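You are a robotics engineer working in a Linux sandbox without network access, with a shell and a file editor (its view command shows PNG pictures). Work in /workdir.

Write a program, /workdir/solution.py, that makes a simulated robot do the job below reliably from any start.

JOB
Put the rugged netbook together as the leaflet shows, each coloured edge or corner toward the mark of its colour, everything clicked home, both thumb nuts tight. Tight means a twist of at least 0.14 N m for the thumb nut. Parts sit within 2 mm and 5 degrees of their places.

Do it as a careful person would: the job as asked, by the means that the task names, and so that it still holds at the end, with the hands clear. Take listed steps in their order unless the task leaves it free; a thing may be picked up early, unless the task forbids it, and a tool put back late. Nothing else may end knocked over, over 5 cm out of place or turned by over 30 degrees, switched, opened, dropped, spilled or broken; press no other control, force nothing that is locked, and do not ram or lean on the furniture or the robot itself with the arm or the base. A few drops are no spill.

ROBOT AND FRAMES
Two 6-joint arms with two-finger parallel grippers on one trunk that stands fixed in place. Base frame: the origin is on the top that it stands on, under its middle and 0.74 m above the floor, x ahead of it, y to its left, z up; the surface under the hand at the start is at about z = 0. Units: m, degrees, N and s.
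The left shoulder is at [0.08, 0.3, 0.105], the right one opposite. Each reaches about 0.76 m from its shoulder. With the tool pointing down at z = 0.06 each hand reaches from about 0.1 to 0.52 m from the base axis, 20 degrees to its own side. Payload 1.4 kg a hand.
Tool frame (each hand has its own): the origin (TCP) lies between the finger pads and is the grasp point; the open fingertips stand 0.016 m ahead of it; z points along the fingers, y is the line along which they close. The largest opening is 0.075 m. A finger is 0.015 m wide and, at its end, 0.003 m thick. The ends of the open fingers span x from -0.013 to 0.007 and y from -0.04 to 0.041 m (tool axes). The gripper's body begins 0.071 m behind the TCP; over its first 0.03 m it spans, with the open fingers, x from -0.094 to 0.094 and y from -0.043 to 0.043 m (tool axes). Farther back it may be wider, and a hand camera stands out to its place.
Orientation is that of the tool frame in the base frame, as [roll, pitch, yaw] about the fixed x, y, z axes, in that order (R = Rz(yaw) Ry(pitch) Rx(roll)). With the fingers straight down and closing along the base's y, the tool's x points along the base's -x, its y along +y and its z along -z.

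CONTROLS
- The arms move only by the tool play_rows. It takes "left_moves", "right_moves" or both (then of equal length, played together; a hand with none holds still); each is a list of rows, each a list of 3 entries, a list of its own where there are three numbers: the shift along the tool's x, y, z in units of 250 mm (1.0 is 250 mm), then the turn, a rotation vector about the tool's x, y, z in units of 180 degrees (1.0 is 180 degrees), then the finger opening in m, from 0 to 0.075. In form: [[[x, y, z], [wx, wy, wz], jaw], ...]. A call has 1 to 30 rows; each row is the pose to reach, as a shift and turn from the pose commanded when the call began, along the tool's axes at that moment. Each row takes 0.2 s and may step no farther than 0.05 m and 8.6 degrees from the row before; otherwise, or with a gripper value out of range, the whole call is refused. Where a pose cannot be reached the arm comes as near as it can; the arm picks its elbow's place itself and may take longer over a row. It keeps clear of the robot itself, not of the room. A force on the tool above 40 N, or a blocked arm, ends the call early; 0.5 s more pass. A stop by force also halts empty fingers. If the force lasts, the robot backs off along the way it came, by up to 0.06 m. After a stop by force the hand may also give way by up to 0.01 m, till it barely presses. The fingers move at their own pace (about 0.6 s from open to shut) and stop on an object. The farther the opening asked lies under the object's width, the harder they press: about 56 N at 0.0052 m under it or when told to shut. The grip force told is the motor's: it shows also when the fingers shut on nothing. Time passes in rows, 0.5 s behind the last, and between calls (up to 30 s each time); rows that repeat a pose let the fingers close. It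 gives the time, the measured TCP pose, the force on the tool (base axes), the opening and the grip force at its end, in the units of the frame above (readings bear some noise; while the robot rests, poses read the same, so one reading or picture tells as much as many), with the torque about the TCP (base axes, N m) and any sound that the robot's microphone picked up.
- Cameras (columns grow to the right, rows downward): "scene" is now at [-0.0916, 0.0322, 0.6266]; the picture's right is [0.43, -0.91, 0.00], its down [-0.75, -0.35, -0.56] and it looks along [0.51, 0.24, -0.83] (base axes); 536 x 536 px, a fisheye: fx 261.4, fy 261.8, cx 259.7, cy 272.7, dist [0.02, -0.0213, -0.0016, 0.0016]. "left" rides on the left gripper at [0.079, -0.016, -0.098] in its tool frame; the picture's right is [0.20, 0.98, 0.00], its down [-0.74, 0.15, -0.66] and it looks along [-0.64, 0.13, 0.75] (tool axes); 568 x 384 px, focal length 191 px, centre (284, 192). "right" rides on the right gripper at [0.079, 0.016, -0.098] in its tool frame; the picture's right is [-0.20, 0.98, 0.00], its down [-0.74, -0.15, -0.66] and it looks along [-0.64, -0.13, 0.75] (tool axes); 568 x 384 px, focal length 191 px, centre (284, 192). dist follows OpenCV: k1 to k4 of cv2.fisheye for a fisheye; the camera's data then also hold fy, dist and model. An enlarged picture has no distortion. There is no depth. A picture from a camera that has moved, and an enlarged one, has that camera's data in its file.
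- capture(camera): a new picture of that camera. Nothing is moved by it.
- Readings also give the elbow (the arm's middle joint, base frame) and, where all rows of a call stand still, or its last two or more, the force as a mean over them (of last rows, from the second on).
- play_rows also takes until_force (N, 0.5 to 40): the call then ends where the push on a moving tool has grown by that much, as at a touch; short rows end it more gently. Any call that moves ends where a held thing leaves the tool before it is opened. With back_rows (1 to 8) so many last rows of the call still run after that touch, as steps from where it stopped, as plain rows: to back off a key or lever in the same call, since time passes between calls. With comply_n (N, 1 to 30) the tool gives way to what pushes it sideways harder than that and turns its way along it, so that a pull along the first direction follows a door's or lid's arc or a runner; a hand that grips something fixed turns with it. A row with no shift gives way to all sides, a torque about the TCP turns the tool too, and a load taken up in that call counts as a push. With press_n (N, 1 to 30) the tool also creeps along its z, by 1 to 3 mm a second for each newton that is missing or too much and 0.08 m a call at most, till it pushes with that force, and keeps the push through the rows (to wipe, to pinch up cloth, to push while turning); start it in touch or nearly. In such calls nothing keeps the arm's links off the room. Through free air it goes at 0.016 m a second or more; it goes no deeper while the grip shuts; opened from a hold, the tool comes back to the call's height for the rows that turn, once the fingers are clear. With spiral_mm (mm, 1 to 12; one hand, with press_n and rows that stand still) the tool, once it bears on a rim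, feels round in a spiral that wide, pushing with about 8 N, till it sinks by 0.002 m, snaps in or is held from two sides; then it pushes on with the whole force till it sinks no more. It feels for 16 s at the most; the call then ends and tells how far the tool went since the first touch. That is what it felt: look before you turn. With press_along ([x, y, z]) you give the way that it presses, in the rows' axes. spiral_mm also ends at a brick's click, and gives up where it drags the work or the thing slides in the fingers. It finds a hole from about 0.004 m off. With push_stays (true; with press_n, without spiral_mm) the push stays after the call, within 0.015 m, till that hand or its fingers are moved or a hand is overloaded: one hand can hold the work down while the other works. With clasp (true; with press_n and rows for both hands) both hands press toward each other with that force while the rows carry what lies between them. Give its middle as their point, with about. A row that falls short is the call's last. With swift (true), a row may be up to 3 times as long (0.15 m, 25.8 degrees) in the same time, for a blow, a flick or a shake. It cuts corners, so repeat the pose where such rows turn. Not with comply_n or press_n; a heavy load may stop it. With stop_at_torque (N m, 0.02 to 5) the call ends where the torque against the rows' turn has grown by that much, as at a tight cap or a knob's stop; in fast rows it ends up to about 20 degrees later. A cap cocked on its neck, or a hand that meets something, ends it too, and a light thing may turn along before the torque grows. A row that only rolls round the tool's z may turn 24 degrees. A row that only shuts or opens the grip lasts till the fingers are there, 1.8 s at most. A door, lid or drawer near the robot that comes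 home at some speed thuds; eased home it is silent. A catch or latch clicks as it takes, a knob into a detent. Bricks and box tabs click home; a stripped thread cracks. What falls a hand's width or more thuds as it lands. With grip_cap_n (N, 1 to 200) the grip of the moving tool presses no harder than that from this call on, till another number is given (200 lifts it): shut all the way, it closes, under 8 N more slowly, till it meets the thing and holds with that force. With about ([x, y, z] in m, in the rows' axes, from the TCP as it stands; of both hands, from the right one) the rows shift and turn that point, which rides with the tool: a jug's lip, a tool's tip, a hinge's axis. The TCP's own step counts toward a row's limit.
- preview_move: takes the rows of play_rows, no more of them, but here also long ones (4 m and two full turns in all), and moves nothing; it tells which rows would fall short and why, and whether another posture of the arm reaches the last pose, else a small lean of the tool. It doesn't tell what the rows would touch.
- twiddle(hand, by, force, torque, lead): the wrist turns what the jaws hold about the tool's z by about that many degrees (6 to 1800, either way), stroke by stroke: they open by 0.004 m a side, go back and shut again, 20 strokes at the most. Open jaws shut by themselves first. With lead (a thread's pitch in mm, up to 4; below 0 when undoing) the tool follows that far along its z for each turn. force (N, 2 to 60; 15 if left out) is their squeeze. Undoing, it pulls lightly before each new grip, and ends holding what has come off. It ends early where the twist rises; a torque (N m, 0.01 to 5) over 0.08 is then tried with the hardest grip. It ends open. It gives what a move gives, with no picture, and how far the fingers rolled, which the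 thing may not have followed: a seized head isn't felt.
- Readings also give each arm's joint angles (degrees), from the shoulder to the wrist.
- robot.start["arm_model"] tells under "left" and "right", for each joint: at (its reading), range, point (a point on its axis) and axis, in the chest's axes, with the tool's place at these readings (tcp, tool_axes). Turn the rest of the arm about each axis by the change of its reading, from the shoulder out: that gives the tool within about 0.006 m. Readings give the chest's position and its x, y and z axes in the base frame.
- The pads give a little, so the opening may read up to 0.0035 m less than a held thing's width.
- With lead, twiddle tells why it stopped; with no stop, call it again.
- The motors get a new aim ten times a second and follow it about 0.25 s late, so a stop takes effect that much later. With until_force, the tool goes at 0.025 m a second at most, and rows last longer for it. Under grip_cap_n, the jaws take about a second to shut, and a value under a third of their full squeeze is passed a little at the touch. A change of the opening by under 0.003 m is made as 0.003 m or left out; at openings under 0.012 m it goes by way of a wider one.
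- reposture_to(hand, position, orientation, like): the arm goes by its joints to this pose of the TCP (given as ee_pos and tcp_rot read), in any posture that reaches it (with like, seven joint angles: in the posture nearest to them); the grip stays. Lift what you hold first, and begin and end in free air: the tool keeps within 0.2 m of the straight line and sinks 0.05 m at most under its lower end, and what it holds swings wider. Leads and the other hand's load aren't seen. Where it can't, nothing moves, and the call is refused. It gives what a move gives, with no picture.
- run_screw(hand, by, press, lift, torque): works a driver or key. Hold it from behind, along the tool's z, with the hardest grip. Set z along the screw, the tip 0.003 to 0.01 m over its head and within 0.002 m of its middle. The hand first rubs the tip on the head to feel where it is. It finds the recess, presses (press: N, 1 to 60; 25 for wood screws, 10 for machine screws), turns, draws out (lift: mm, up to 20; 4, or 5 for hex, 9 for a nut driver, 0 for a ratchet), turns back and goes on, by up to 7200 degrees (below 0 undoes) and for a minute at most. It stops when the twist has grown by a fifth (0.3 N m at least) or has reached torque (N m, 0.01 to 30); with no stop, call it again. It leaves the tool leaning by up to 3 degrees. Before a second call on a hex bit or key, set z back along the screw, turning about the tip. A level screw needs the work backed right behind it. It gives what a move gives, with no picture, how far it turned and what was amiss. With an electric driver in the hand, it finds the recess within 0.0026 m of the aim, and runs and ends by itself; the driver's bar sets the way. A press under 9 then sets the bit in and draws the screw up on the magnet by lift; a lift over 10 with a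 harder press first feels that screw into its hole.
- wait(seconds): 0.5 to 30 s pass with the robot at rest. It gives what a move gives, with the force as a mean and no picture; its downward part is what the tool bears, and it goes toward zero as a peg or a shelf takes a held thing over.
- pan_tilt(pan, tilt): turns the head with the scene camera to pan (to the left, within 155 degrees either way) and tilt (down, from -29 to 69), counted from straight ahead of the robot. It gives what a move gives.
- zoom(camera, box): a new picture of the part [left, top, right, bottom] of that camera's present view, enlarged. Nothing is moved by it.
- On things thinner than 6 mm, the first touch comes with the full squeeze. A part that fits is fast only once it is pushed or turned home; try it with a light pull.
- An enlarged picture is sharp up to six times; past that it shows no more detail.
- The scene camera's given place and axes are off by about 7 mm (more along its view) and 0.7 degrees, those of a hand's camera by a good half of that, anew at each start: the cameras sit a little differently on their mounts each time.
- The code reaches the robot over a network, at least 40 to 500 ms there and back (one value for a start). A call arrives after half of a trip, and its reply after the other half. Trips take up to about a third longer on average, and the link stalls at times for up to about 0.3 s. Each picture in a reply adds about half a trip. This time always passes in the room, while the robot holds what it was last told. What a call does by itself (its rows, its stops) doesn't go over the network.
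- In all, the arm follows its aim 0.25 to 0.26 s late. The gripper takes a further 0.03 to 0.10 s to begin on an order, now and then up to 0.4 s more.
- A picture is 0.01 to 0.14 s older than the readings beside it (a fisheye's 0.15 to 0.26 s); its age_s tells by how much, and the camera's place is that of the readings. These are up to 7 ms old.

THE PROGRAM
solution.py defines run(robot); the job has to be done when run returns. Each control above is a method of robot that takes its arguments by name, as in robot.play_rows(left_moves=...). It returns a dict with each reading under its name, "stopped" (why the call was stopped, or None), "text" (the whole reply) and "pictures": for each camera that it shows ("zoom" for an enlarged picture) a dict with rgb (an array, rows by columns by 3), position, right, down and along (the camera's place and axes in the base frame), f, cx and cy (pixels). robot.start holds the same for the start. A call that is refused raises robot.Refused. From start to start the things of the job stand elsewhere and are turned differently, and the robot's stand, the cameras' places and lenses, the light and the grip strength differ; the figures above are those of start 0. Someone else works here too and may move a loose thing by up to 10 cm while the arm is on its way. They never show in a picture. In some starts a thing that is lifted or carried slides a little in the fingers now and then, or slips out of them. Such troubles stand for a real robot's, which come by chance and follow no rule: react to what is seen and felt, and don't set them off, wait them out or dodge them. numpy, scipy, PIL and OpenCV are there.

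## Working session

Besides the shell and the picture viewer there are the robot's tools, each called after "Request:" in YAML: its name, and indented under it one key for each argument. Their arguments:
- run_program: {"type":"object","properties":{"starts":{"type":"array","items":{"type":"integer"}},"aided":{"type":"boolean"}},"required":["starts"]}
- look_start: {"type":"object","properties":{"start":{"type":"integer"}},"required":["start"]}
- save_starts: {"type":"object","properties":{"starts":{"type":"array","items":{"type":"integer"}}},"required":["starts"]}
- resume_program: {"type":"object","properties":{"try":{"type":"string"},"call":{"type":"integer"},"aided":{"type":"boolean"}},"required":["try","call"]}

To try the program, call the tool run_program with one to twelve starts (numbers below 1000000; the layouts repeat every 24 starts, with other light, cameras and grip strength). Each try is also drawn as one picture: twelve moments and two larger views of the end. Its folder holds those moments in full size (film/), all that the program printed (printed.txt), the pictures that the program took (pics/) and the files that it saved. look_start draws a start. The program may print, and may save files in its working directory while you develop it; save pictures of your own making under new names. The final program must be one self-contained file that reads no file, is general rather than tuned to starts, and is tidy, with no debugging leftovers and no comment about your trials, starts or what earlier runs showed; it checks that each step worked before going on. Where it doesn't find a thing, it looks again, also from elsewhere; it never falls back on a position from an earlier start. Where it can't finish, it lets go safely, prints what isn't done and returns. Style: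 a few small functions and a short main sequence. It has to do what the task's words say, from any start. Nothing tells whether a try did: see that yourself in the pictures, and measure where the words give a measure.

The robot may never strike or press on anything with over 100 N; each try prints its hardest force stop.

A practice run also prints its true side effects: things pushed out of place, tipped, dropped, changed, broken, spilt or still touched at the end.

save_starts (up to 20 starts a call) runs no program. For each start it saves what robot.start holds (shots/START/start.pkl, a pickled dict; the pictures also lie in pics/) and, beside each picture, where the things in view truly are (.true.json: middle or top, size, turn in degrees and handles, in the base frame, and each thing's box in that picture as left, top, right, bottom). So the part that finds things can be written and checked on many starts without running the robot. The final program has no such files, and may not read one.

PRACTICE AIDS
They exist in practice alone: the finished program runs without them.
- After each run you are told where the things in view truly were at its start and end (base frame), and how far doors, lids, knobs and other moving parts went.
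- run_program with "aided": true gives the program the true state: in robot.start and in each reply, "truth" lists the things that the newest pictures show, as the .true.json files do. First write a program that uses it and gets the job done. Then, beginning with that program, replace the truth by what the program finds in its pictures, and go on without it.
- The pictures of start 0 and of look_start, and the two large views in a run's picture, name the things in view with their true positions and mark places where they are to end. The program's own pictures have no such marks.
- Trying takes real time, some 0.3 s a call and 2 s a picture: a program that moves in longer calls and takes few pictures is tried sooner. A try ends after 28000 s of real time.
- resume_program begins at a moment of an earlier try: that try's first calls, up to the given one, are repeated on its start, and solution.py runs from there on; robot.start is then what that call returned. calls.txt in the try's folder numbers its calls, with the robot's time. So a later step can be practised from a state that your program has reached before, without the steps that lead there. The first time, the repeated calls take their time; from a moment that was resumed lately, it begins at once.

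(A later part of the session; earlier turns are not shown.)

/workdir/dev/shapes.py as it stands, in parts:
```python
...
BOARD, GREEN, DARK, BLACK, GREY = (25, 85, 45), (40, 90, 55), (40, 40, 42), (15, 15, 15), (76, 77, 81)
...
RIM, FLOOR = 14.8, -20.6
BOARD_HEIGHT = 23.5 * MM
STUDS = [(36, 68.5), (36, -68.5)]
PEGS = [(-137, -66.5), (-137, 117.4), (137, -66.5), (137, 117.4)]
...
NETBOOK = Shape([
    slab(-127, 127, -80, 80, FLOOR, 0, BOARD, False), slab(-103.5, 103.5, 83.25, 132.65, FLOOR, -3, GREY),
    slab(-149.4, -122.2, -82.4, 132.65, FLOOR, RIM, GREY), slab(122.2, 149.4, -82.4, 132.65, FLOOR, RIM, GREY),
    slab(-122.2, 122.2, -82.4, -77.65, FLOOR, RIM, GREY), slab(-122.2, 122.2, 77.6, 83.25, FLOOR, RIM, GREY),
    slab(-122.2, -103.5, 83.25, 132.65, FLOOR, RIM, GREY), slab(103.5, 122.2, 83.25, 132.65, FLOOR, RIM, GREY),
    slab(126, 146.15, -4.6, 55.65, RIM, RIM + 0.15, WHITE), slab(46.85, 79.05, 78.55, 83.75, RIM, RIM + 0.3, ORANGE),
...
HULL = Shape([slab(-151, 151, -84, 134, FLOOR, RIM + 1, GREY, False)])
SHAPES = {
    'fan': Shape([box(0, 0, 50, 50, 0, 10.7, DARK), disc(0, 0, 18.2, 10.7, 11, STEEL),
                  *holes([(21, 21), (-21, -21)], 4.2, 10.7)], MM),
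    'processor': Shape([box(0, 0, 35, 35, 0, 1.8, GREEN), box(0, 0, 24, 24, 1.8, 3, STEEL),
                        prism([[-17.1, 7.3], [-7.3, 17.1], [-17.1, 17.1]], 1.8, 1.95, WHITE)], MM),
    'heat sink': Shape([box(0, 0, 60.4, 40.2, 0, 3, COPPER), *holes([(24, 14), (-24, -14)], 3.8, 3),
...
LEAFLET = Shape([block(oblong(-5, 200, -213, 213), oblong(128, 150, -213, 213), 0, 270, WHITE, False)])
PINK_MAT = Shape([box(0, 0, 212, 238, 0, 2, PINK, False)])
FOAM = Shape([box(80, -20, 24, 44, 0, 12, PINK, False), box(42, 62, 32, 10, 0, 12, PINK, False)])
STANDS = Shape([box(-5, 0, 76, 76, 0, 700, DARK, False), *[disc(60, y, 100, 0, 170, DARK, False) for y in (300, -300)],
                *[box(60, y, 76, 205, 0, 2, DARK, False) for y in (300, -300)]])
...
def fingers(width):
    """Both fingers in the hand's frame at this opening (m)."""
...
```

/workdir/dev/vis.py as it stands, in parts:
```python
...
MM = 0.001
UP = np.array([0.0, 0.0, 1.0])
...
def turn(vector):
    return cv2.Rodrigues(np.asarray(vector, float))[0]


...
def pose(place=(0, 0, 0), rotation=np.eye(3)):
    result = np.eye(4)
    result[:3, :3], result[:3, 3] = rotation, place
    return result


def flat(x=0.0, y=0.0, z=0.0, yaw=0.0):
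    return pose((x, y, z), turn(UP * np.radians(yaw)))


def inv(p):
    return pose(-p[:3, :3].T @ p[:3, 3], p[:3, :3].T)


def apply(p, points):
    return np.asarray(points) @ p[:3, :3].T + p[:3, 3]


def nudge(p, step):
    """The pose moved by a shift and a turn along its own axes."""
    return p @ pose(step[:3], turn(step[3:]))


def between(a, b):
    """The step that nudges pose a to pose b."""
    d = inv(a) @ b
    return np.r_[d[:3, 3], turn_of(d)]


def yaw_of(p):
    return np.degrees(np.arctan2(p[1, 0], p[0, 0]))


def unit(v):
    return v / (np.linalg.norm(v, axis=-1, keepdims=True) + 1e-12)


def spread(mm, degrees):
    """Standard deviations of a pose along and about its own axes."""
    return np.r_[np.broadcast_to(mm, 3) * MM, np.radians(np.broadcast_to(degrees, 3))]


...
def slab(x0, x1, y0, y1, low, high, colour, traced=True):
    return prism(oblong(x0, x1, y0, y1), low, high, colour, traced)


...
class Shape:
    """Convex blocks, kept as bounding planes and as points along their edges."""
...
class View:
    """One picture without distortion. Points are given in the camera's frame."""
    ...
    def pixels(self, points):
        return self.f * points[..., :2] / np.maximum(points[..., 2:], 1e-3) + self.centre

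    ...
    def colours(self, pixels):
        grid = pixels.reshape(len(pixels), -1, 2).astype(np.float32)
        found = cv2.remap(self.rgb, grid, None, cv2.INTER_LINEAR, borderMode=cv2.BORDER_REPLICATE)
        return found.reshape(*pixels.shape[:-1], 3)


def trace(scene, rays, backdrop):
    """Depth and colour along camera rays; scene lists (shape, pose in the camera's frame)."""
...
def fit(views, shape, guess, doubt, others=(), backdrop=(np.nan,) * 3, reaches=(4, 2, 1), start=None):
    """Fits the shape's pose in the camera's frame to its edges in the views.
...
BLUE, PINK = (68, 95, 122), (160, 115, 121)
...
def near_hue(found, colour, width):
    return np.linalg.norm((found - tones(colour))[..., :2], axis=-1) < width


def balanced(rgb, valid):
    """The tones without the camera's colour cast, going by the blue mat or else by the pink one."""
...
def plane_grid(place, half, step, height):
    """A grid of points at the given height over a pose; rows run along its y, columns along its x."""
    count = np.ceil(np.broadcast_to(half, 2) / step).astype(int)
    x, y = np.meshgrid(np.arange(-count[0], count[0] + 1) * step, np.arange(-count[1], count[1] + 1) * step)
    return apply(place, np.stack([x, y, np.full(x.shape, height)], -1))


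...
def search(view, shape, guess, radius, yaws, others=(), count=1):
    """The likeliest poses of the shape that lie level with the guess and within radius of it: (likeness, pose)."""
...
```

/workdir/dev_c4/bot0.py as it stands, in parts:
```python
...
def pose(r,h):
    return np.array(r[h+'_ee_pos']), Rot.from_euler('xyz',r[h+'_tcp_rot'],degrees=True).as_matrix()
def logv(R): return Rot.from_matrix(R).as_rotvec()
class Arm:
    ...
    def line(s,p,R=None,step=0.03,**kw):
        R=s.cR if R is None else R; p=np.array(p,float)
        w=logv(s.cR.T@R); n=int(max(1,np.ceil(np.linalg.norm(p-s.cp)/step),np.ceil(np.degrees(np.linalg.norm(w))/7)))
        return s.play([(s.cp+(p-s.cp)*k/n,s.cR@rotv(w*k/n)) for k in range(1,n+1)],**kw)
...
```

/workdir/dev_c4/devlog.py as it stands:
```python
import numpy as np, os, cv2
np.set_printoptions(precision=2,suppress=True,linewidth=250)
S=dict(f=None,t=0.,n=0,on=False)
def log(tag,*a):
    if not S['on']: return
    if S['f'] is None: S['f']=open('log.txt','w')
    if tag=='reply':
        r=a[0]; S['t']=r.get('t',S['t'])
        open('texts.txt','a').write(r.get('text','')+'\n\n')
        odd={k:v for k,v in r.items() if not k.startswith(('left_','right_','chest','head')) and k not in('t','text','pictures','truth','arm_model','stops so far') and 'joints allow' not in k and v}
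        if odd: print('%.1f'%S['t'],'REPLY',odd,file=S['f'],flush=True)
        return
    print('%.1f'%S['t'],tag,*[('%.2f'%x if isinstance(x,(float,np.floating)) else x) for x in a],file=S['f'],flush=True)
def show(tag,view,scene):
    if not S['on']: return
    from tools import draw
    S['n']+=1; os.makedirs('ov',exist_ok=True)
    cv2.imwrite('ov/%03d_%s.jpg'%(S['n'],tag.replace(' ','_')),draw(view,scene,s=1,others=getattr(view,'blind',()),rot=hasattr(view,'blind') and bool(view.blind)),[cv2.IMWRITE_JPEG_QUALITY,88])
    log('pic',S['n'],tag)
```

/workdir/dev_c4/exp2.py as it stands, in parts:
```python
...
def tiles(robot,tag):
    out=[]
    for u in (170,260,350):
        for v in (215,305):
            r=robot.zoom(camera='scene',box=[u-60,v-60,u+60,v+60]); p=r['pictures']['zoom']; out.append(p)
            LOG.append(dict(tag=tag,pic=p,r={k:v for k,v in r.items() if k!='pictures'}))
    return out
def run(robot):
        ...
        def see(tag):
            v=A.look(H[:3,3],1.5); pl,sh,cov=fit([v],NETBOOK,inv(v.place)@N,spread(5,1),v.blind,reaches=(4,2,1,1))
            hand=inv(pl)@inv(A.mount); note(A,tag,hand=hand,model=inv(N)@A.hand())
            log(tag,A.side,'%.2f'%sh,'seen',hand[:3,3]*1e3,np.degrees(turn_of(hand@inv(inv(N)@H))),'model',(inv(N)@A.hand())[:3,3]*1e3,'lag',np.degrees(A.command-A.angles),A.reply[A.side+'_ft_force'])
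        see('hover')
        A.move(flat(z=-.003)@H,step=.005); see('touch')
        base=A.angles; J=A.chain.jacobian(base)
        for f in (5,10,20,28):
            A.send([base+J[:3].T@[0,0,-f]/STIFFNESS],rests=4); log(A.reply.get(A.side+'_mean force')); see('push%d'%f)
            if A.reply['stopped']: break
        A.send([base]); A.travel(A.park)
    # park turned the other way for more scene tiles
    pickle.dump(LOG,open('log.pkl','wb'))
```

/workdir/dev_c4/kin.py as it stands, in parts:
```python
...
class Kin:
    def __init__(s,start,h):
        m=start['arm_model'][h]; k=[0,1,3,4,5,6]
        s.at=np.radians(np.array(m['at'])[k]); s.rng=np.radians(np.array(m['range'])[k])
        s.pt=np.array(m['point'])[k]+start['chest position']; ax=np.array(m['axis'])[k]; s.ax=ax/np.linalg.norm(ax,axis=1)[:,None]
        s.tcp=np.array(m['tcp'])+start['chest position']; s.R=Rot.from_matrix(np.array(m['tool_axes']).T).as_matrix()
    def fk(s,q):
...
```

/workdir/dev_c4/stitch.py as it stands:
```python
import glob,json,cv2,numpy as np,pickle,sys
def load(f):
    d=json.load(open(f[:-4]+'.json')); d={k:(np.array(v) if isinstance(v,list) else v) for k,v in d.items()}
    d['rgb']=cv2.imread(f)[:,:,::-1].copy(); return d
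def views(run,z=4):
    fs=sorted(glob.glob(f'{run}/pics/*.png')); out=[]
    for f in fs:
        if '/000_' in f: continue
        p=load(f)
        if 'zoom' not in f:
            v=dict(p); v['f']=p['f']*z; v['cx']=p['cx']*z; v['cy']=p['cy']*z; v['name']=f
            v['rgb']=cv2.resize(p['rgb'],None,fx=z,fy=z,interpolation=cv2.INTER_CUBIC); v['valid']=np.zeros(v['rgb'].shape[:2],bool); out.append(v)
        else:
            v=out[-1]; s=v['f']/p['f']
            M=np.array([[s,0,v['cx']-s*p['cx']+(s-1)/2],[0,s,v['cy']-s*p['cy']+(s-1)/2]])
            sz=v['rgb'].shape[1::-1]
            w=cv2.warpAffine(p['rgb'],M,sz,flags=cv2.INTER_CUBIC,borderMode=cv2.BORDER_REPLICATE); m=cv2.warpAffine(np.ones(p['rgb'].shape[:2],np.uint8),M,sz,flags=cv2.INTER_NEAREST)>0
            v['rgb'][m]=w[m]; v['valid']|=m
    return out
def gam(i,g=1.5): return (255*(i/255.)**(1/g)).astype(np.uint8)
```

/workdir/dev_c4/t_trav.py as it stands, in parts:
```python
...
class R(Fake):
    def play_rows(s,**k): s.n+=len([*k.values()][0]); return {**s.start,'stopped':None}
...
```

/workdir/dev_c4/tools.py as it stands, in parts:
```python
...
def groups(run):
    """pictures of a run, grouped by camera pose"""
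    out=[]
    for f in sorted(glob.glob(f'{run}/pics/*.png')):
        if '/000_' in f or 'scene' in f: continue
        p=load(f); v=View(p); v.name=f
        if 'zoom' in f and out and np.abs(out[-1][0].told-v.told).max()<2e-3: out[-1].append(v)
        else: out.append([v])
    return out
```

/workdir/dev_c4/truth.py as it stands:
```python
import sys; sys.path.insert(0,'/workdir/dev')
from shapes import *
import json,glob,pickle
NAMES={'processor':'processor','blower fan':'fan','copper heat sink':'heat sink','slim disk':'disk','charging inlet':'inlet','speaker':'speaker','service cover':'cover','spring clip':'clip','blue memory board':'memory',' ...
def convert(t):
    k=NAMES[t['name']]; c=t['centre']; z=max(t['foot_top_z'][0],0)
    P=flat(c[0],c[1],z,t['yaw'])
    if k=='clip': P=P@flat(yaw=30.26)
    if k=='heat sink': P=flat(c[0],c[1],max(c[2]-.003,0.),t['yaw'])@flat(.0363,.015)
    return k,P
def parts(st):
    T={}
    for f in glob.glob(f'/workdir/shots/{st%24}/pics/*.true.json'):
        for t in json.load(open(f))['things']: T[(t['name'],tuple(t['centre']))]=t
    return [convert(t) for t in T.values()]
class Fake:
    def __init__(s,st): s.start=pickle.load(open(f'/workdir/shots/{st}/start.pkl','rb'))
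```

View /workdir/tmp/m0.png

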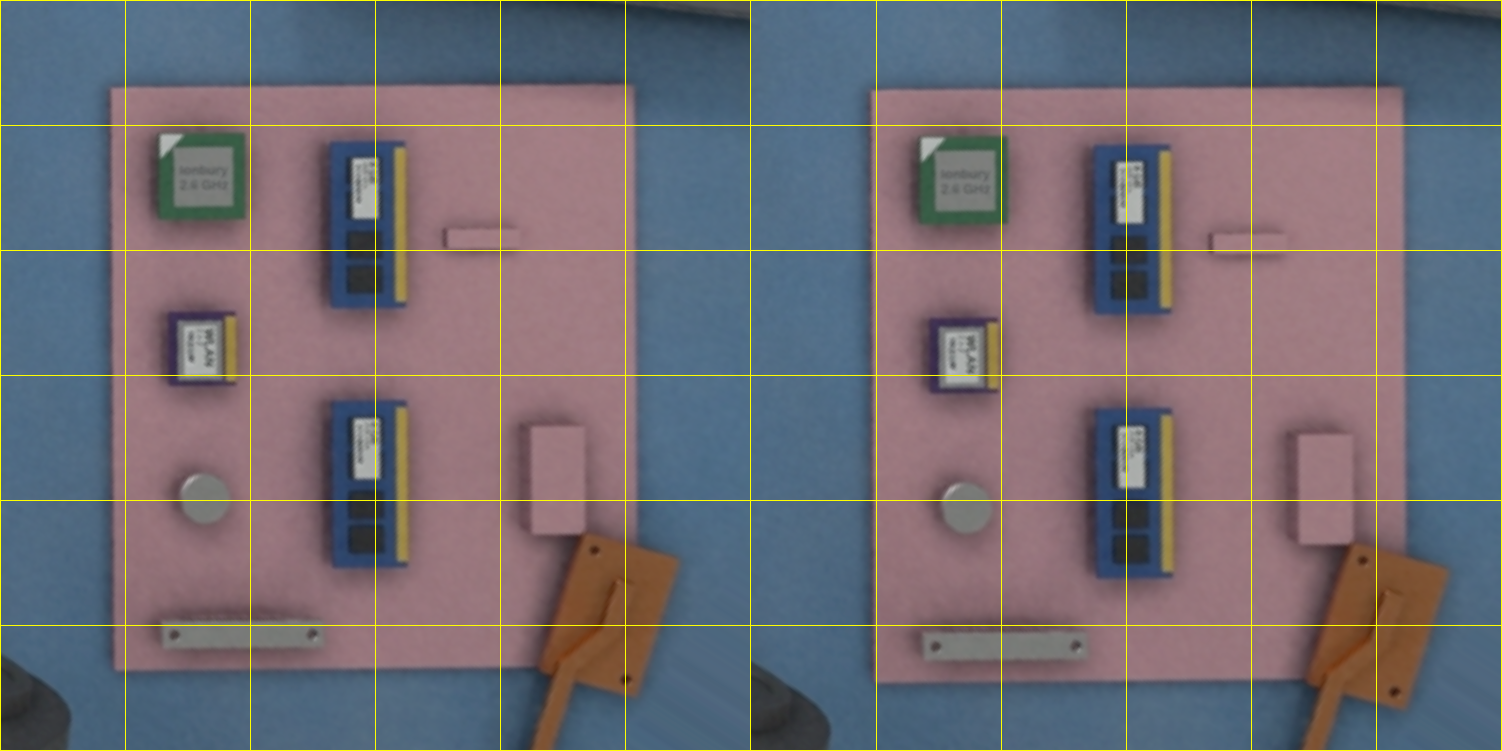

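```bash
cd /workdir/dev; sed -i 's/FOAM = Shape(\[box(80, -20, 24, 44, 0, 12, PINK, False), box(42, 62, 32, 10, 0, 12, PINK, False)\])/FOAM = Shape([box(68, -38, 22, 43, 0, 12, PINK, False), box(38.5, 58.5, 29, 8, 0, 12, PINK, False)])/' shapes.py
cat > arm.py <<'E'
from shapes import *
from devlog import log, show, U


# ---------------------------------------------------------------- the arms
# An arm's six angles: heading, upper arm, forearm and wrist pitch, wrist lean, roll. The hand's frame lies between
# the ends of the fingertips, with z up along the fingers, y along their closing line and the camera toward -x.

AXES = np.array([[0, 0, 1], [0, 1, 0], [0, 1, 0], [0, 1, 0], [1, 0, 0], [0, 0, 1]], float)
HAND_IN_TOOL = pose((1 * MM, 0, 16 * MM), np.diag([-1.0, 1, -1]))
STIFFNESS = np.array([80, 80, 80, 10, 10, 10])
PLAY = np.radians([0.32, 1.05, 0.9, 0.72, 0.86, 0.72])
WIDE, CRUISE = 0.075, 0.065
PARKED = np.radians([0, -58, 68, -100, 0, 0])
FOLD = np.radians(130)

# Balls round the gripper, the camera, its stalk and its line of sight: x, y, z in the hand's frame and radius.
GRIPPER = MM * np.array([[44, 0, 115, 62], [20, 30, 85, 30], [20, -30, 85, 30], [45, 0, 170, 45], [-79, 0, 114, 36],
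                         [-45, 0, 160, 25], [-26, 0, 38, 3], [-52, 0, 76, 3]])


class Mishap(Exception):
    """A step didn't work."""


def ball_gap(balls, obstacles):
    """The least gap between the balls and the obstacles, which are (shape, pose) pairs."""
    return min((shape.gaps(apply(inv(place), balls[:, :3])) - balls[:, 3]).min() for shape, place in obstacles)


class Chain:
    """The geometry of one arm."""

    def __init__(self, start, side):
        model, used = start['arm_model'][side], [0, 1, 3, 4, 5, 6]
        points, axes = np.array(model['point'])[used] + start['chest position'], np.array(model['axis'])[used]
        hand = pose(np.add(model['tcp'], start['chest position']), np.array(model['tool_axes']).T) @ HAND_IN_TOOL
        wrist = points[5] + axes[5] * (axes[5] @ (points[4] - points[5]))
        lengths = np.linalg.norm(np.diff([*points[1:4], wrist], axis=0), axis=1)
        self.links = np.array([[*points[0, :2], points[1, 2]], [np.linalg.norm((points[1] - points[0])[:2]), 0, 0],
                               UP * lengths[0], UP * lengths[1], -UP * lengths[2], 0 * UP, -apply(inv(hand), wrist)])
        self.rest = self.angles(hand)
        signs = np.sign((self.jacobian(self.rest)[3:].T * axes).sum(1))
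        ranges = np.array(model['range'])[used] - np.array(model['at'])[used, None]
        self.limits = np.sort(self.rest[:, None] + signs[:, None] * np.radians(ranges)).T

    def frames(self, angles):
        steps = [pose(link, turn(axis * angle)) for link, axis, angle in zip(self.links, AXES, angles)]
        return np.array(list(accumulate([*steps, pose(self.links[6])], np.matmul)))

    def hand(self, angles):
        return self.frames(angles)[-1]

    def jacobian(self, angles):
        frames = self.frames(angles)
        axes = (frames[:6, :3, :3] @ AXES[:, :, None])[:, :, 0]
        return np.c_[np.cross(axes, frames[6, :3, 3] - frames[:6, :3, 3]), axes].T

    def angles(self, hand):
        """The angles for one hand pose or an array of them; NaN where the arm is too short."""
        x, y, z = np.moveaxis(hand[..., :3, 3] - hand[..., :3, :3] @ self.links[6] - self.links[0], -1, 0)
        heading = np.arctan2(y, x)
        cos, sin = np.cos(heading)[..., None], np.sin(heading)[..., None]
        ahead, aside = cos * hand[..., 0, :3] + sin * hand[..., 1, :3], cos * hand[..., 1, :3] - sin * hand[..., 0, :3]
        pitch = np.arctan2(ahead[..., 2], hand[..., 2, 2])
        upper, fore, drop = self.links[2:5, 2]
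        out, high = np.hypot(x, y) - self.links[1, 0] - drop * np.sin(pitch), z - drop * np.cos(pitch)
        bend = (out ** 2 + high ** 2 - upper ** 2 - fore ** 2) / (2 * upper * fore)
        elbow = np.arccos(np.where(np.abs(bend) < 1, bend, np.nan))
        shoulder = np.arctan2(out, high) - np.arctan2(fore * np.sin(elbow), upper + fore * np.cos(elbow))
        return np.stack([heading, shoulder, elbow, pitch - shoulder - elbow, -np.arcsin(np.clip(aside[..., 2], -1, 1)),
                         np.arctan2(aside[..., 0], aside[..., 1])], -1)

    def room(self, angles):
        """How many degrees the angles keep from their limits and from folding the hand onto the upper arm."""
        spare = np.minimum(np.minimum(angles - self.limits[0], self.limits[1] - angles).min(-1), FOLD - angles[..., 2])
        return np.degrees(np.nan_to_num(spare, nan=-1))


class Arm:
    """One arm with its camera. Poses are the hand's true ones; angles are those that the motors read."""

    def __init__(self, robot, side, furniture):
        self.robot, self.side, self.chain, self.furniture = robot, side, Chain(robot.start, side), furniture
        self.offsets, self.gains, self.drift = np.zeros(6), np.ones(6), np.eye(4)
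        self.play, self.sag = PLAY.copy(), np.zeros(6)
        self.jaw, self.held, self.grasp, self.clicked = WIDE, None, None, False
        self.base = flat(*self.chain.links[0, :2])
        self.inward = -np.sign(self.base[1, 3])
        self.ready = self.solve(self.base @ flat(0, 0, 0.1, 10 * self.inward) @ flat(0.28))
        self.read(robot.start)
        self.command = self.angles
        self.mount = self.told_mount = inv(self.hand()) @ View(robot.start['pictures'][side]).told

    def read(self, reply):
        self.reply, self.width = reply, reply[self.side + '_width']
        log('reply', reply)
        self.clicked |= 'snap' in str(reply.get('heard'))
        rotation = Rotation.from_euler('xyz', reply[self.side + '_tcp_rot'], degrees=True).as_matrix()
        self.angles = self.chain.angles(pose(reply[self.side + '_ee_pos'], rotation) @ HAND_IN_TOOL)

    def bent(self, angles):
        return self.chain.rest + self.offsets + self.gains * (angles - self.chain.rest)

    def hand(self, angles=None):
        return self.drift @ self.chain.hand(self.bent(self.angles if angles is None else angles))

    def solve(self, hand):
        return self.chain.rest + (self.chain.angles(inv(self.drift) @ hand) - self.chain.rest - self.offsets) / self.gains

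    def balls(self, angles, loaded=True):
        """Balls that enclose the forearm, the wrist and the gripper, and points on the fingers' ends and the load."""
        *_, elbow, wrist, lean, _, hand = self.drift @ self.chain.frames(self.bent(angles))
        links = np.r_[np.linspace(elbow[:3, 3], wrist[:3, 3], 5), [lean[:3, 3]]]
        points = [[0, self.jaw / 2, 0], [0, -self.jaw / 2, 0]]
        if self.held and loaded:
            points = np.r_[points, apply(inv(self.grasp), self.held.shape.edges[::10, :3])]
        return np.r_[np.c_[links, np.full(6, 0.05)], np.c_[apply(hand, GRIPPER[:, :3]), GRIPPER[:, 3]],
                     np.c_[apply(hand, points), np.zeros(len(points))]]

    def send(self, commands, rests=2, **options):
        """Plays the commanded angles as rows."""
        steps = [self.command]
        for command in commands:
            command = np.clip(command, *(self.chain.limits + [[0.01], [-0.01]]))
            gap = between(self.chain.hand(steps[-1]), self.chain.hand(command))
            count = int(max(np.linalg.norm(gap[:3]) / 0.042, np.linalg.norm(gap[3:]) / 0.13)) + 1
            steps += list(np.linspace(steps[-1], command, count + 1)[1:])
        steps = steps[1:] + steps[-1:] * rests
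        for first in range(0, len(steps), 30):
            origin = self.chain.hand(self.command) @ inv(HAND_IN_TOOL)
            moves = [between(origin, self.chain.hand(step) @ inv(HAND_IN_TOOL)) for step in steps[first:first + 30]]
            rows = [[(move[:3] / 0.25).tolist(), (move[3:] / np.pi).tolist(), float(self.jaw)] for move in moves]
            self.read(self.robot.play_rows(**{self.side + '_moves': rows}, **options))
            self.command = steps[first:first + 30][-1]
            trouble = self.reply['stopped'] or next((key for key in self.reply if 'out of reach' in key), None)
            if trouble:
                self.resume()
                raise Mishap(f'the {self.side} arm was stopped: {trouble}')

    def resume(self):
        """Rises a little to a known command, after a call that the robot ended by itself."""
        self.command = self.reach(flat(z=0.01) @ self.hand())
        tool = self.chain.hand(self.command) @ inv(HAND_IN_TOOL)
        turned = Rotation.from_matrix(tool[:3, :3]).as_euler('xyz', degrees=True)
        self.read(self.robot.reposture_to(hand=self.side, position=tool[:3, 3].tolist(), orientation=turned.tolist()))

    def follow(self, path, rests=3, free=True):
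        """Leads the joints through these angles, each commanded ahead by its friction; in free air it learns that."""
        at, commands, way = self.angles, [], np.zeros(6)
        for angles in path:
            moving = np.abs(angles - at) > np.radians(0.1)
            turned = np.where(moving, np.sign(angles - at), way)
            if (turned != way).any() and len(path) > 1:
                commands.append(at + self.sag + turned * self.play * 0.8)
            at, way = np.where(moving, angles, at), turned
            commands.append(at + self.sag + way * self.play)
        before, easing = self.angles, free and rests >= 3
        self.send(commands + commands[-1:] * (rests - easing) + [at + self.sag] * easing, 0)
        log('move', self.side, int(easing), *[np.degrees(v).round(2).tolist() for v in (at, at - before, at - self.angles, way / 57.3, self.play, self.sag)])
        if easing:
            miss = np.clip(at - self.angles, -0.012, 0.012) * (np.abs(at - before) > 0.004)
            self.play = np.clip(self.play + 0.12 * way * miss, PLAY / 3, 2 * PLAY)
            self.sag = np.clip(self.sag + 0.15 * miss, -0.02, 0.02)

    def reach(self, hand):
        """The angles for this pose or, where a joint can't follow, for its place with the least lean in or out."""
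        across = np.cross(unit((hand[:3, 3] - self.base[:3, 3]) * [1, 1, 0]), UP)
        leans = sorted(range(-20, 70), key=abs)
        angles = self.solve(np.array([pose(hand[:3, 3], turn(across * np.radians(lean)) @ hand[:3, :3]) for lean in leans]))
        room = self.chain.room(angles * [1, 1, 1, 1, 1, 0])
        return angles[np.argmax(room > min(2, room.max() - 0.1))]

    def polar(self, angles):
        """The hand's bearing from the arm's base, its distance and height, its turn from that bearing and its lean."""
        hand = inv(self.base) @ self.hand(angles)
        x, y, z = hand[:3, 3]
        yaw, pitch, roll = Rotation.from_matrix(hand[:3, :3]).as_euler('ZYX')
        twist = angles[5] + (yaw - np.arctan2(y, x) - angles[5] + np.pi) % (2 * np.pi) - np.pi
        return np.array([np.arctan2(y, x), np.hypot(x, y), z, twist, pitch, roll])

    def passing(self, polar):
        """The angles for a pose on the way, raised so far that the hand and its load clear all that lies about."""
        bearing, distance, height, twist, pitch, roll = polar
        hand = self.base @ flat(yaw=np.degrees(bearing)) @ pose(
            (distance, 0, height), Rotation.from_euler('ZYX', [twist, pitch, roll]).as_matrix())
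        for _ in range(2):
            balls = self.balls(self.reach(hand))
            hand[2, 3] += max(CRUISE - (balls[:, 2] - 0.7 * balls[:, 3]).min(), 0)
        return self.reach(hand)

    def route(self, first, last):
        """A way between two postures that rises, swings over and comes down; and its gap to the furniture."""
        ends, best = [self.polar(first), self.polar(last)], (-np.inf, None)
        for farthest, extra in ((0.42, 0), (0.33, 0), (0.36, 0.05), (0.27, 0.03)):
            stops = ends[:]
            if best[1] or np.abs((ends[1] - ends[0]) * [1, 3, 0, 0.5, 0.5, 0.5]).max() > 0.2:
                inner = np.sort(self.inward * np.array([0.05, 1.15]))
                stops[1:1] = [np.r_[np.clip(bearing, *inner), np.clip(distance, 0.27, farthest), CRUISE + extra, rest]
                              for bearing, distance, _, *rest in ends]
            way = [self.passing(polar) for a, b in zip(stops, stops[1:]) for polar in np.linspace(
                a, b, int(np.abs((b - a) * [1.4, 4, 0, 1, 1, 1]).max() / 0.12) + 2)[1:]]
            way = [self.passing(ends[0]), *way]
            gap = ball_gap(np.concatenate([self.balls(angles) for angles in way]), self.furniture)
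            if gap > best[0] + 2 * MM:
                best = gap, [*self.straight(first, way[0]), *way[1:], *self.straight(way[-1], last)]
            if gap > 0.01:
                break
        return best

    def straight(self, first, last, step=0.018):
        """Angles along the straight line between two postures."""
        here, way = self.hand(first), between(self.hand(first), self.hand(last))
        count = int(np.linalg.norm(way[:3]) / step) + 1
        return [self.reach(nudge(here, way * k / count)) for k in range(1, count)] + [last]

    def travel(self, angles):
        if self.hand()[2, 3] > 0.25:
            self.follow([self.ready], rests=0)
        gap, way = self.route(self.angles, angles)
        log('route', gap * 1e3, len(way))
        self.follow(way)

    def park(self):
        """Folds the arm upward, out of the other arm's way and the scene camera's sight."""
        if self.hand()[2, 3] < 0.25:
            self.travel(self.ready)
            self.follow([PARKED], rests=0)

    def move(self, hand, rests=3, free=True):
        """Moves slowly along a straight line to this pose."""
        self.follow(self.straight(self.angles, self.reach(hand), 0.006), rests, free)

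    def rise(self, height, rests=1):
        self.move(flat(z=height) @ self.hand(), rests, free=False)

    def swung(self, angles, height):
        """The angles with the shoulder alone turned so far that the hand is at this height."""
        angles = angles.copy()
        for _ in range(3):
            angles[1] += (height - self.hand(angles)[2, 3]) / self.chain.jacobian(angles)[2, 1]
        return angles

    def lower(self, height):
        """Brings the hand to this height by the shoulder alone, which leaves the other joints held by their friction."""
        count = int(abs(height - self.hand()[2, 3]) / 0.005) + 1
        self.follow(np.linspace(self.angles, self.swung(self.angles, height), count + 1)[1:], free=False)

    def press(self, *forces):
        """Loads the joints so that the resting hand presses straight down, with each force in turn till a click."""
        resting, last = self.angles + self.sag, 0
        loads = [resting + self.play * [0, 1, 0, 0, 0, 0] - self.chain.jacobian(self.angles)[2] * force / STIFFNESS
                 for force in range(max(forces) + 1)]
        for force in forces:
            self.send([*loads[last:force:5], loads[force]], rests=2)
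            log('pressed', force, self.reply.get(self.side + '_mean force'), self.clicked)
            last = force
            if self.clicked:
                break
        self.send([*loads[last::-12], loads[0]], rests=1)

    def grip(self, opening, **options):
        """Moves the fingers, with the strain taken off the joints."""
        self.jaw = min(opening, WIDE)
        self.send([self.angles + self.sag], **options)

    def look(self, points=None, margin=0.0):
        """A picture by the hand's camera, enlarged till it just holds the points with a margin round them."""
        lens = self.robot.start['pictures'][self.side]
        centre = half = middle = np.array([lens['cx'], lens['cy']])
        if points is not None:
            seen = apply(inv(self.hand() @ self.mount), points)
            corners = np.concatenate([(seen[:, :2] + k * margin) / np.maximum(seen[:, 2:], 0.02) for k in (1, -1)])
            corners = np.clip(centre + lens['f'] * corners, 0, 2 * centre)
            half = centre * np.clip((np.ptp(corners, axis=0) / (2 * centre)).max(), 0.2, 1)
            middle = np.clip((corners.min(0) + corners.max(0)) / 2, half, 2 * centre - half)
        if half[0] < 0.95 * centre[0]:
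            reply = self.robot.zoom(camera=self.side, box=[*(middle - half).tolist(), *(middle + half).tolist()])
        else:
            reply = self.robot.capture(camera=self.side)
        view = View(*reply['pictures'].values())
        self.angles = self.chain.angles(view.told @ inv(self.told_mount))
        view.place, view.blind = self.hand() @ self.mount, [(fingers(self.width), inv(self.mount))]
        return view
E
cat > plan.py <<'E'
from arm import *


# ---------------------------------------------------------------- what goes where, and how it can be held

Kind = namedtuple('Kind', 'turns lever perch proud clicks grips')
Seat = namedtuple('Seat', 'kind place entry')
Hold = namedtuple('Hold', 'strain arm hand grasp width')

# For each kind of part: how many turns leave it looking the same; how far out its guides lie, how high it is laid out
# and how far above its seat the hand lets it go (mm); whether it clicks home; and its grips as x and height of the
# fingertips, the turn of the closing line from the part's y, and the width between the fingers.
KINDS = {
    'fan': Kind(2, 30, 0, 0, False, [(0, 2.5, 0, 50), (0, 2.5, 90, 50)]),
    'processor': Kind(1, 18, 12, 0, False, [(0, -1, 0, 35), (0, -1, 90, 35)]),
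    'heat sink': Kind(1, 28, 3, 0, False, [(-4, -0.5, 0, 40.2)]),
    'clip': Kind(2, 28, 12, 0, True, [(0, -1, 90, 65.8), (0, -0.7, 0, 10.8)]),
    'coin cell': Kind(24, 0, 12, 2, True, [(0, 0, 0, 20)]),
    'wireless card': Kind(1, 15, 12, 0, True, [(0, -1.2, 0, 26.9), (0, -1.2, 90, 30)]),
    'memory': Kind(1, 34, 12, 0, True, [(0, -1.2, 0, 29.9), (0, -1.2, 90, 67.8)]),
    'speaker': Kind(2, 24, 0, 0, False, [(0, 3.5, 0, 15.8), (0, 3.5, 90, 56)]),
    'inlet': Kind(1, 8, 0, 0, True, [(0, 6.2, 90, 13.8)]),
    'disk': Kind(1, 39, 0, 0, False, [(0, 2, 90, 54)]),
    'cover': Kind(1, 70, 0, 0, False, [(0, 4, 0, 13)]),
    'nut': Kind(24, 0, 0, 4, False, [(0, 2.5, 0, 19.6)]),
    'battery': Kind(1, 60, 0, 7, True, [(0, 13.5, 0, 47.4)]),
    'foot': Kind(24, 0, 0, 0, True, [(0, 3.5, 0, 18)]),
    'fingertips': Kind(24, 0, 0, 0, False, [(0, 0, 0, 0)]),
}

# The leaflet's order: the kind, its place in the netbook (mm and degrees) and the height at which its guides begin.
SEATS = [Seat(kind, flat(x * MM, y * MM, z * MM, yaw), entry * MM) for kind, x, y, z, yaw, entry in [
    ('fan', -77.9, 19.5, 0, 0, 7), ('processor', -16.05, 45.5, 2, 0, 4.7), ('heat sink', -16.05, 45.5, 5, 0, 14.4),
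    ('clip', -16.05, 45.5, 11, 30.26, 14.4), ('coin cell', 33, 38.5, 2.45, 0, 6.2),
    ('wireless card', -80.1, -26.5, 2, 0, 4.7), ('memory', -4.05, -1.5, 2, 0, 4.7), ('memory', -4.05, -45.5, 2, 0, 4.7),
    ('speaker', -78, -55.5, 0, 0, 8), ('speaker', 78, -55.5, 0, 0, 8), ('inlet', 92, 65.5, 0, 0, 4.7),
    ('disk', 80, 9.5, 0, 0, 4.7), ('cover', 0, 0, 15, 0, 25), *[('nut', x, y, 17, 0, 25) for x, y in STUDS],
    ('battery', 0, 108, -3, 0, 14.8), *[('foot', x, y, RIM, 0, 18.4) for x, y in PEGS]]]


@lru_cache(None)
def grasps(kind):
    """Hand poses in the part's frame with width and lean: each grip from both sides, leaning about the closing line."""
    return [(flat(x * MM, 0, z * MM, yaw + side) @ pose(rotation=turn([0, np.radians(lean), 0]))
             @ flat(-np.clip(lean / 25, -1, 1) * 5 * MM), width * MM, lean)
            for (x, z, yaw, width), side, lean in product(KINDS[kind].grips, (0, 180), range(-45, 46, 5))]


def finger_gap(hand, opening, things):
    """The least gap between the fingers and the things, which are (shape, pose) pairs."""
    own, gaps = fingers(round(min(opening, WIDE), 3)), [0.01]
    points = np.r_[own.edges[own.edges[:, 2] < 0.03][::2, :3], own.corners]
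    for shape, place in things:
        relative = inv(place) @ hand
        if np.linalg.norm(relative[:2, 3]) < 0.08 + np.linalg.norm(shape.corners, axis=1).max():
            gaps += [shape.gaps(apply(relative, points)).min(), own.gaps(apply(inv(relative), shape.corners)).min()]
    return min(gaps)


def widest(hand, width, things):
    """An opening of the fingers that shares the free space between the part and the things round it."""
    gap = finger_gap(hand, width + 3 * MM, things)
    return next((width + spare for spare in np.array([18, 13, 9, 6]) * MM
                 if finger_gap(hand, width + spare, things) > min(spare / 4, gap - 0.1 * MM)), width + 4 * MM)


def holds(arms, kind, place, things, spare, lift=0.0, among=None, near=None):
    """The easiest way for each arm and grasp to hold a part at this place, with the jaws opened by spare."""
    found, turns = {}, KINDS[kind].turns
    places = np.array([place @ flat(yaw=360 * k / turns) for k in range(turns)])
    for arm, (number, (grasp, width, lean)) in product(arms, enumerate(grasps(kind))):
        if among is not None and (arm.side, number) not in among:
            continue
        hands = places @ grasp
        angles = arm.solve(hands)
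        room = np.minimum(arm.chain.room(angles), arm.chain.room(arm.solve(flat(z=0.02) @ hands)) + 2)
        strains = 6 / np.maximum(room, 1) + (lean / 15) ** 2 + np.maximum(0.8 - angles[:, 2], 0) * 4
        if near:
            strains += np.abs(angles - arm.angles).max(1) if arm is near else 2
        for k in sorted(np.flatnonzero(room > 3), key=strains.__getitem__):
            balls = arm.balls(angles[k], loaded=False)[:-2]
            space = min(ball_gap(balls, arm.furniture), (balls[:, 2] - balls[:, 3]).min())
            gap = finger_gap(flat(z=lift) @ hands[k], width + spare, things) if space > 0 else 0
            if gap > 0.2 * MM and ball_gap(balls[balls[:, 3] > 0.01], things) > -5 * MM:
                crowding = 8 * MM / (gap + 2 * MM) + 0.01 / (space + 0.004)
                found[arm.side, number] = Hold(strains[k] + crowding, arm, hands[k], grasp, width)
                break
    return found


def reachable(hold):
    """Whether there is a clear way to the hold."""
    arm = hold.arm
    return arm.route(arm.ready, arm.solve(hold.hand))[0] > -2 * MM


def easiest(starts, ends):
    """The easiest pair of holds that share arm and grasp, with their strain first; or None."""
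    pairs = sorted([(starts[key].strain + ends[key].strain, starts[key], ends[key]) for key in starts if key in ends],
                   key=lambda pair: pair[0])
    return next((pair for pair in pairs[:12] if reachable(pair[1])), None)
E
cat > survey.py <<'E'
from scipy.optimize import least_squares
from plan import *


# ---------------------------------------------------------------- the state of the job

class Part:
    def __init__(self, kind, place):
        self.kind, self.shape, self.place = kind, SHAPES[kind], place


class Job:
    """The arms, the furniture, the netbook with what is in it so far, and the parts that are still loose."""

    def __init__(self, robot):
        self.robot, self.furniture, self.head = robot, [(STANDS, np.eye(4))], np.eye(4)
        self.arms = [Arm(robot, side, self.furniture) for side in ('left', 'right')]
        self.netbook, self.built, self.mat, self.loose, self.todo = None, NETBOOK, None, [], SEATS[:]

    def things(self, but=None):
        """All that lies on the bench, as (shape, pose) pairs."""
        return [(self.built, self.netbook), (FOAM, self.mat), *[(p.shape, p.place) for p in self.loose if p is not but]]

    def lacking(self, kind):
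        return sum(seat.kind == kind for seat in self.todo) - sum(part.kind == kind for part in self.loose)

    def use(self, arm):
        """Clears the way for this arm; for None, both arms are parked."""
        for other in self.arms:
            if other is not arm:
                other.park()
        if arm:
            arm.drift = np.eye(4)
        return arm

    def finish(self, seat, part):
        blocks = [(apply(seat.place, lower), apply(seat.place, upper), *rest) for lower, upper, *rest in part.shape.blocks]
        self.built = Shape(self.built.blocks + blocks, 2 * MM)
        self.loose.remove(part)
        self.todo = [other for other in self.todo if other is not seat]


def seen_from(view, things):
    return [*view.blind, *[(shape, inv(view.place) @ place) for shape, place in things]]


# ---------------------------------------------------------------- calibration

def find_fingers(arm):
    """Finds where the camera sits relative to the fingertips; returns the share of their edges that were seen."""
    arm.mount = arm.told_mount
    view, guess = arm.look([arm.hand()[:3, 3] + 0.012 * UP], 0.04), inv(arm.mount)
    fits = [fit([view], fingers(arm.width), guess, spread(5, 0.4), reaches=(6, 4, 3, 2, 1, 0.6), start=guess @ pose(shift))
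            for shift in product((-8 * MM, -3 * MM, 3 * MM, 8 * MM), repeat=3)]
    tips, share, _ = max(fits, key=lambda found: found[1])
    arm.mount = inv(tips)
    log('fingers', share, arm.mount[:3, 3] * 1e3)
    return share


def viewpoints(arm, netbook, count):
    """Varied postures from which the camera overlooks the netbook."""
    found = []
    for x, y, yaw, lean in product(np.arange(0.18, 0.39, 0.04), np.arange(-0.24, 0.25, 0.04), range(-180, 180, 30), (0, -15)):
        hand = flat(x, netbook[1, 3] + y, 0.08, yaw) @ pose(rotation=turn([0, np.radians(lean), 0]))
        seen, angles = apply(inv(hand @ arm.mount), netbook[:3, 3]), arm.solve(hand)
        if (arm.chain.room(angles) > 3 and seen[2] > 0.85 * np.linalg.norm(seen) and arm.inward * hand[1, 3] < 0.1
                and ball_gap(arm.balls(angles), arm.furniture) > 0.02):
            found.append((seen[2], angles))
    nearest = min(distance for distance, _ in found)
    found = np.array([angles for distance, angles in found if distance < nearest + 0.1])
    chosen = [found[np.abs(found - arm.ready).max(1).argmin()]]
    while len(chosen) < count:
        gaps = np.linalg.norm((found[:, None] - chosen) * [1, 1.5, 1.5, 2, 2, 0.6], axis=2).min(1)
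        chosen.append(found[gaps.argmax()])
    return sorted(chosen, key=lambda angles: angles[5])


def sight_netbook(job, view, radius, yaws):
    """Finds the netbook in a view whose place is known only roughly: its pose there, share and covariance."""
    for drop in (0, 0.012, -0.012):
        _, guess = search(view, job.built, inv(view.place) @ job.netbook @ flat(z=drop), radius, yaws, view.blind)[0]
        found = fit([view], job.built, guess, spread(10, 3), view.blind, reaches=(10, 8, 6, 4, 2, 1, 1))
        if found[1] > 0.75:
            break
    log('sight', found[1])
    return found


def calibrate(job):
    """Looks at the netbook from several postures, and fits the joints' errors and the netbook's place to that."""
    sightings, rough = [], job.netbook
    for arm in job.arms:
        for angles in viewpoints(job.use(arm), rough, 4):
            arm.travel(angles)
            found = sight_netbook(job, arm.look(), 0.05, range(-9, 10, 3))
            sightings += [(arm, arm.angles, *found)] * bool(found[1] > 0.65)
        if sum(sighting[0] is arm for sighting in sightings) < 2:
            raise Mishap(f"the {arm.side} camera doesn't see the netbook")

    def adopt(values):
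        for arm, errors in zip(job.arms, values[3:].reshape(2, 2, 6)):
            arm.offsets, arm.gains = errors[0] * np.radians(1.5), 1 + errors[1] * 0.012
        job.netbook = rough @ flat(*values[:2] * 0.03, 0, values[2] * 3)

    def misses(values):
        adopt(values)
        return np.concatenate([values, *[
            np.linalg.solve(np.linalg.cholesky(covariance + np.diag(spread(0.4, 0.12) ** 2)),
                            between(seen, inv(arm.hand(angles) @ arm.mount) @ job.netbook))
            for arm, angles, seen, _, covariance in sightings]])

    adopt(least_squares(misses, np.zeros(27), loss='soft_l1', f_scale=2, max_nfev=25).x)
    log('N', job.netbook[:3, 3] * 1e3, yaw_of(job.netbook), between(rough, job.netbook) * U)


# ---------------------------------------------------------------- surveying the bench

TILES = [(-53, 48), (-16, 42), (23, 43), (59, 48), (27, 69), (-25, 69)]


def head_look(job, pan, tilt, half=90):
    """An enlarged picture of the middle of the scene camera's view."""
    job.robot.pan_tilt(pan=float(pan), tilt=float(tilt))
    job.robot.wait(seconds=0.5)
    x, y = (job.robot.start['pictures']['scene'][key] for key in ('cx', 'cy'))
    view = View(*job.robot.zoom(camera='scene', box=[x - half, y - half, x + half, y + half])['pictures'].values())
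    view.place, view.blind = view.told @ job.head, []
    return view


def head_sighting(job, radius, yaws):
    """Aims the scene camera at the netbook; returns the view and the netbook's pose in it."""
    x, y, z = job.netbook[:3, 3] - [-0.08, 0, 0.63]
    view = head_look(job, np.degrees(np.arctan2(y, x)), np.degrees(np.arctan2(-z, np.hypot(x, y))), 60 + 300 * radius)
    seen, share, _ = sight_netbook(job, view, radius, yaws)
    if share < 0.5:
        raise Mishap("the netbook isn't seen")
    return view, seen


def find_netbook(job, radius):
    view, seen = head_sighting(job, radius, range(-32, 33, 4))
    found = view.place @ seen
    job.netbook = flat(*found[:2, 3], BOARD_HEIGHT, yaw_of(found))


def largest(mask, rows, columns, score=len):
    """The row and column of each cell in the best patch that is left when the mask is opened by such a rectangle."""
    opened = cv2.morphologyEx(mask.astype(np.uint8), cv2.MORPH_OPEN, np.ones((rows, columns)), borderValue=0)
    count, labels = cv2.connectedComponents(opened)
    if count < 2:
        raise Mishap("the bench isn't made out")
    return max((np.argwhere(labels == k) for k in range(1, count)), key=score)


def find_furniture(job, views):
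    """Finds the bench's edges with what stands beyond them, the leaflet and the pink mat."""
    grid = plane_grid(flat(0.42, 0.05), (0.46, 0.82), 4 * MM, 0)
    rgb, nearness = np.zeros(grid.shape, np.float32), np.zeros(grid.shape[:2])
    for view in views:
        points = apply(inv(view.place), grid)
        central = unit(points)[..., 2] * view.holds(view.pixels(points))
        better = central > nearness
        rgb[better], nearness[better] = view.colours(view.pixels(points))[better], central[better]
    found = balanced(rgb, nearness > 0)
    blue, pink = near_hue(found, BLUE, 0.17) & (nearness > 0), near_hue(found, PINK, 0.14)
    bench = grid[tuple(largest(blue, 5, 5).T)]
    (_, right, _), (far, left, _) = np.percentile(bench, [0.05, 99.95], axis=0) / MM
    rest = ~blue & ~pink & (grid[..., 0] < far * MM) & (grid[..., 1] > right * MM) & (grid[..., 1] < left * MM)
    sheet = grid[tuple(largest(rest, 81, 21, lambda cells: cells[:, 1].max()).T)]
    edge = sheet[sheet[:, 0] < sheet[:, 0].min() + 0.03]
    (x, y), _, yaw = cv2.minAreaRect(grid[tuple(largest(pink, 3, 3).T)][:, :2].astype(np.float32))
    job.mat = flat(x, y, 0, (yaw + 45) % 90 - 45)
    room = Shape([slab(*sides, -50, top, GREY, False) for *sides, top in [
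        (-200, 1000, -1000, right - 20, 900), (far + 15, 1000, -1000, 1000, 900), (-200, 1000, left + 60, 1000, 300),
        (-200, 1000, -1000, right, 3), (far, 1000, -1000, 1000, 3), (-200, 1000, left, 1000, 3), (-400, -60, -1000, 1000, 3)]])
    job.furniture[1:] = [(room, np.eye(4)), (LEAFLET, flat(sheet[:, 0].min(), edge[:, 1].mean()))]
    log('furniture', far, left, right, job.furniture[2][1][:2, 3] * 1e3, job.mat[:2, 3] * 1e3, yaw_of(job.mat))


def yaws_for(kind, step):
    return range(0, 360 // KINDS[kind].turns if KINDS[kind].turns <= 2 else 1, step)


def candidates(view, kind, near, radius, hidden):
    """Where the view shows something like this kind of part, level with the pose near: (rating, part)."""
    shape, others = SHAPES[kind], seen_from(view, hidden)
    for rough, guess in search(view, shape, inv(view.place) @ near, radius, yaws_for(kind, 12), others, 6):
        if rough > 0.35:
            alike, guess = search(view, shape, guess, 0.012, yaws_for(kind, 4 if kind == 'inlet' else 360), others)[0]
            place, share, _ = fit([view], shape, guess, spread((5, 5, 0.1), (0.1, 0.1, 5)), others, reaches=(8, 5, 3, 2))
            alike = search(view, shape, place, 0.002, [0], others)[0][0]
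            log('cand', kind, float(rough), float(alike), share, (view.place @ place)[:2, 3] * 1e3, yaw_of(view.place @ place))
            if alike > 0.55 and share > 0.5:
                yield alike + share / 2, Part(kind, view.place @ place)


def find_parts(job, views, radius=0.32):
    """Adds the lacking parts that the views show on the bench, the large ones first."""
    for kind in sorted(SHAPES, key=lambda kind: -np.ptp(SHAPES[kind].corners, axis=0)[:2].prod()):
        if job.lacking(kind) <= 0:
            continue
        hidden, found = [*job.furniture, (HULL, job.netbook), *job.things()[2:]], []
        for view in views:
            middle = view.place[:3, 3] - view.place[:3, 2] * view.place[2, 3] / view.place[2, 2]
            found += candidates(view, kind, flat(*middle[:2], KINDS[kind].perch * MM), radius, hidden)
        for rating, part in sorted(found, key=lambda pair: -pair[0]):
            if job.lacking(kind) > 0 and ball_gap(np.r_[part.place[:3, 3], 0][None], job.things()[1:]) > 0.012:
                job.loose.append(part)
                log('found', kind, rating, part.place[:3, 3] * 1e3, yaw_of(part.place))
E
cat > t_survey.py <<'E'
import sys,time
from truth import *
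from survey import *
import devlog
from tools import draw
from stitch import gam
devlog.S['on']=True; devlog.S['f']=open('/workdir/tmp/a.txt','w')
run=sys.argv[1]; st=int(run.split('start')[-1])
job=Job(Fake(st%24)); V=[View(t) for t in pickle.load(open(run+'/tiles.pkl','rb'))]
for v in V: v.place,v.blind=v.told,[]
job.netbook=pickle.load(open('/workdir/tmp/nets.pkl','rb'))[st%24]; job.netbook[2,3]=BOARD_HEIGHT
best=max([(sight_netbook(job,v,.04,range(-4,5,2)),v) for v in (V[1],V[2],V[5],V[4])],key=lambda f:f[0][1]-1e6*np.trace(f[0][2][:3,:3])*.01); f=best[1].place@best[0][0]; job.netbook=flat(*f[:2,3],BOARD_HEIGHT,yaw_of(f))
t=time.time(); find_furniture(job,V); find_parts(job,V); print('time',time.time()-t,'lacking',[(k,job.lacking(k)) for k in SHAPES if job.lacking(k)])
T=parts(st)
for p in job.loose:
    d=[(np.linalg.norm(P[:2,3]-p.place[:2,3]),P) for k,P in T if k==p.kind]
    e,P=min(d,key=lambda x:x[0]) if d else (9,None)
    print(p.kind[:5],'%.0f/%.0f'%(e*1e3,(yaw_of(inv(P)@p.place)+180/KINDS[p.kind].turns)%(360/KINDS[p.kind].turns)-180/KINDS[p.kind].turns) if e<.04 else '?%s'%(p.place[:2,3]*1e3).round(),end='; ')
print()
ims=[]
for v in V:
    im=gam(v.rgb.astype(np.uint8),1.3)[:,:,::-1].copy()
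    for sh,P in [*job.furniture,(HULL,job.netbook),(PINK_MAT,job.mat),*job.things()[1:]]:
        for lo,up,*_ in sh.blocks:
            for a,b in [*zip(up,np.roll(up,1,0)),*zip(lo,np.roll(lo,1,0))]:
                q=apply(inv(v.place)@P,np.linspace(a,b,30)); q=q[q[:,2]>.05]
                if len(q)>1: cv2.polylines(im,[v.pixels(q).round().astype(np.int32)],False,(0,255,255) if sh in SHAPES.values() else (255,0,255),1)
    ims.append(im)
cv2.imwrite('../tmp/m0.png',np.vstack([np.hstack([ims[i] for i in r]) for r in ((3,2,1),(5,4,0))]))
E
echo 'U=[1e3,1e3,1e3,57.3,57.3,57.3]' >> devlog.py
python t_survey.py ../runs/018_start0 && grep -v cand ../tmp/a.txt | cut -c1-100
```

```text
Traceback (most recent call last):
  File "/workdir/dev/t_survey.py", line 13, in <module>
    t=time.time(); find_furniture(job,V); find_parts(job,V); print('time',time.time()-t,'lacking',[(k,job.lacking(k)) for k in SHAPES if job.lacking(k)])
                   ~~~~~~~~~~~~~~^^^^^^^
  File "/workdir/dev/survey.py", line 171, in find_furniture
    sheet = grid[tuple(largest(rest, 81, 21, lambda cells: cells[:, 1].max()).T)]
                       ~~~~~~~^^^^^^^^^^^^^^^^^^^^^^^^^^^^^^^^^^^^^^^^^^^^^^^
  File "/workdir/dev/survey.py", line 153, in largest
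    raise Mishap("the bench isn't made out")
arm.Mishap: the bench isn't made out
```

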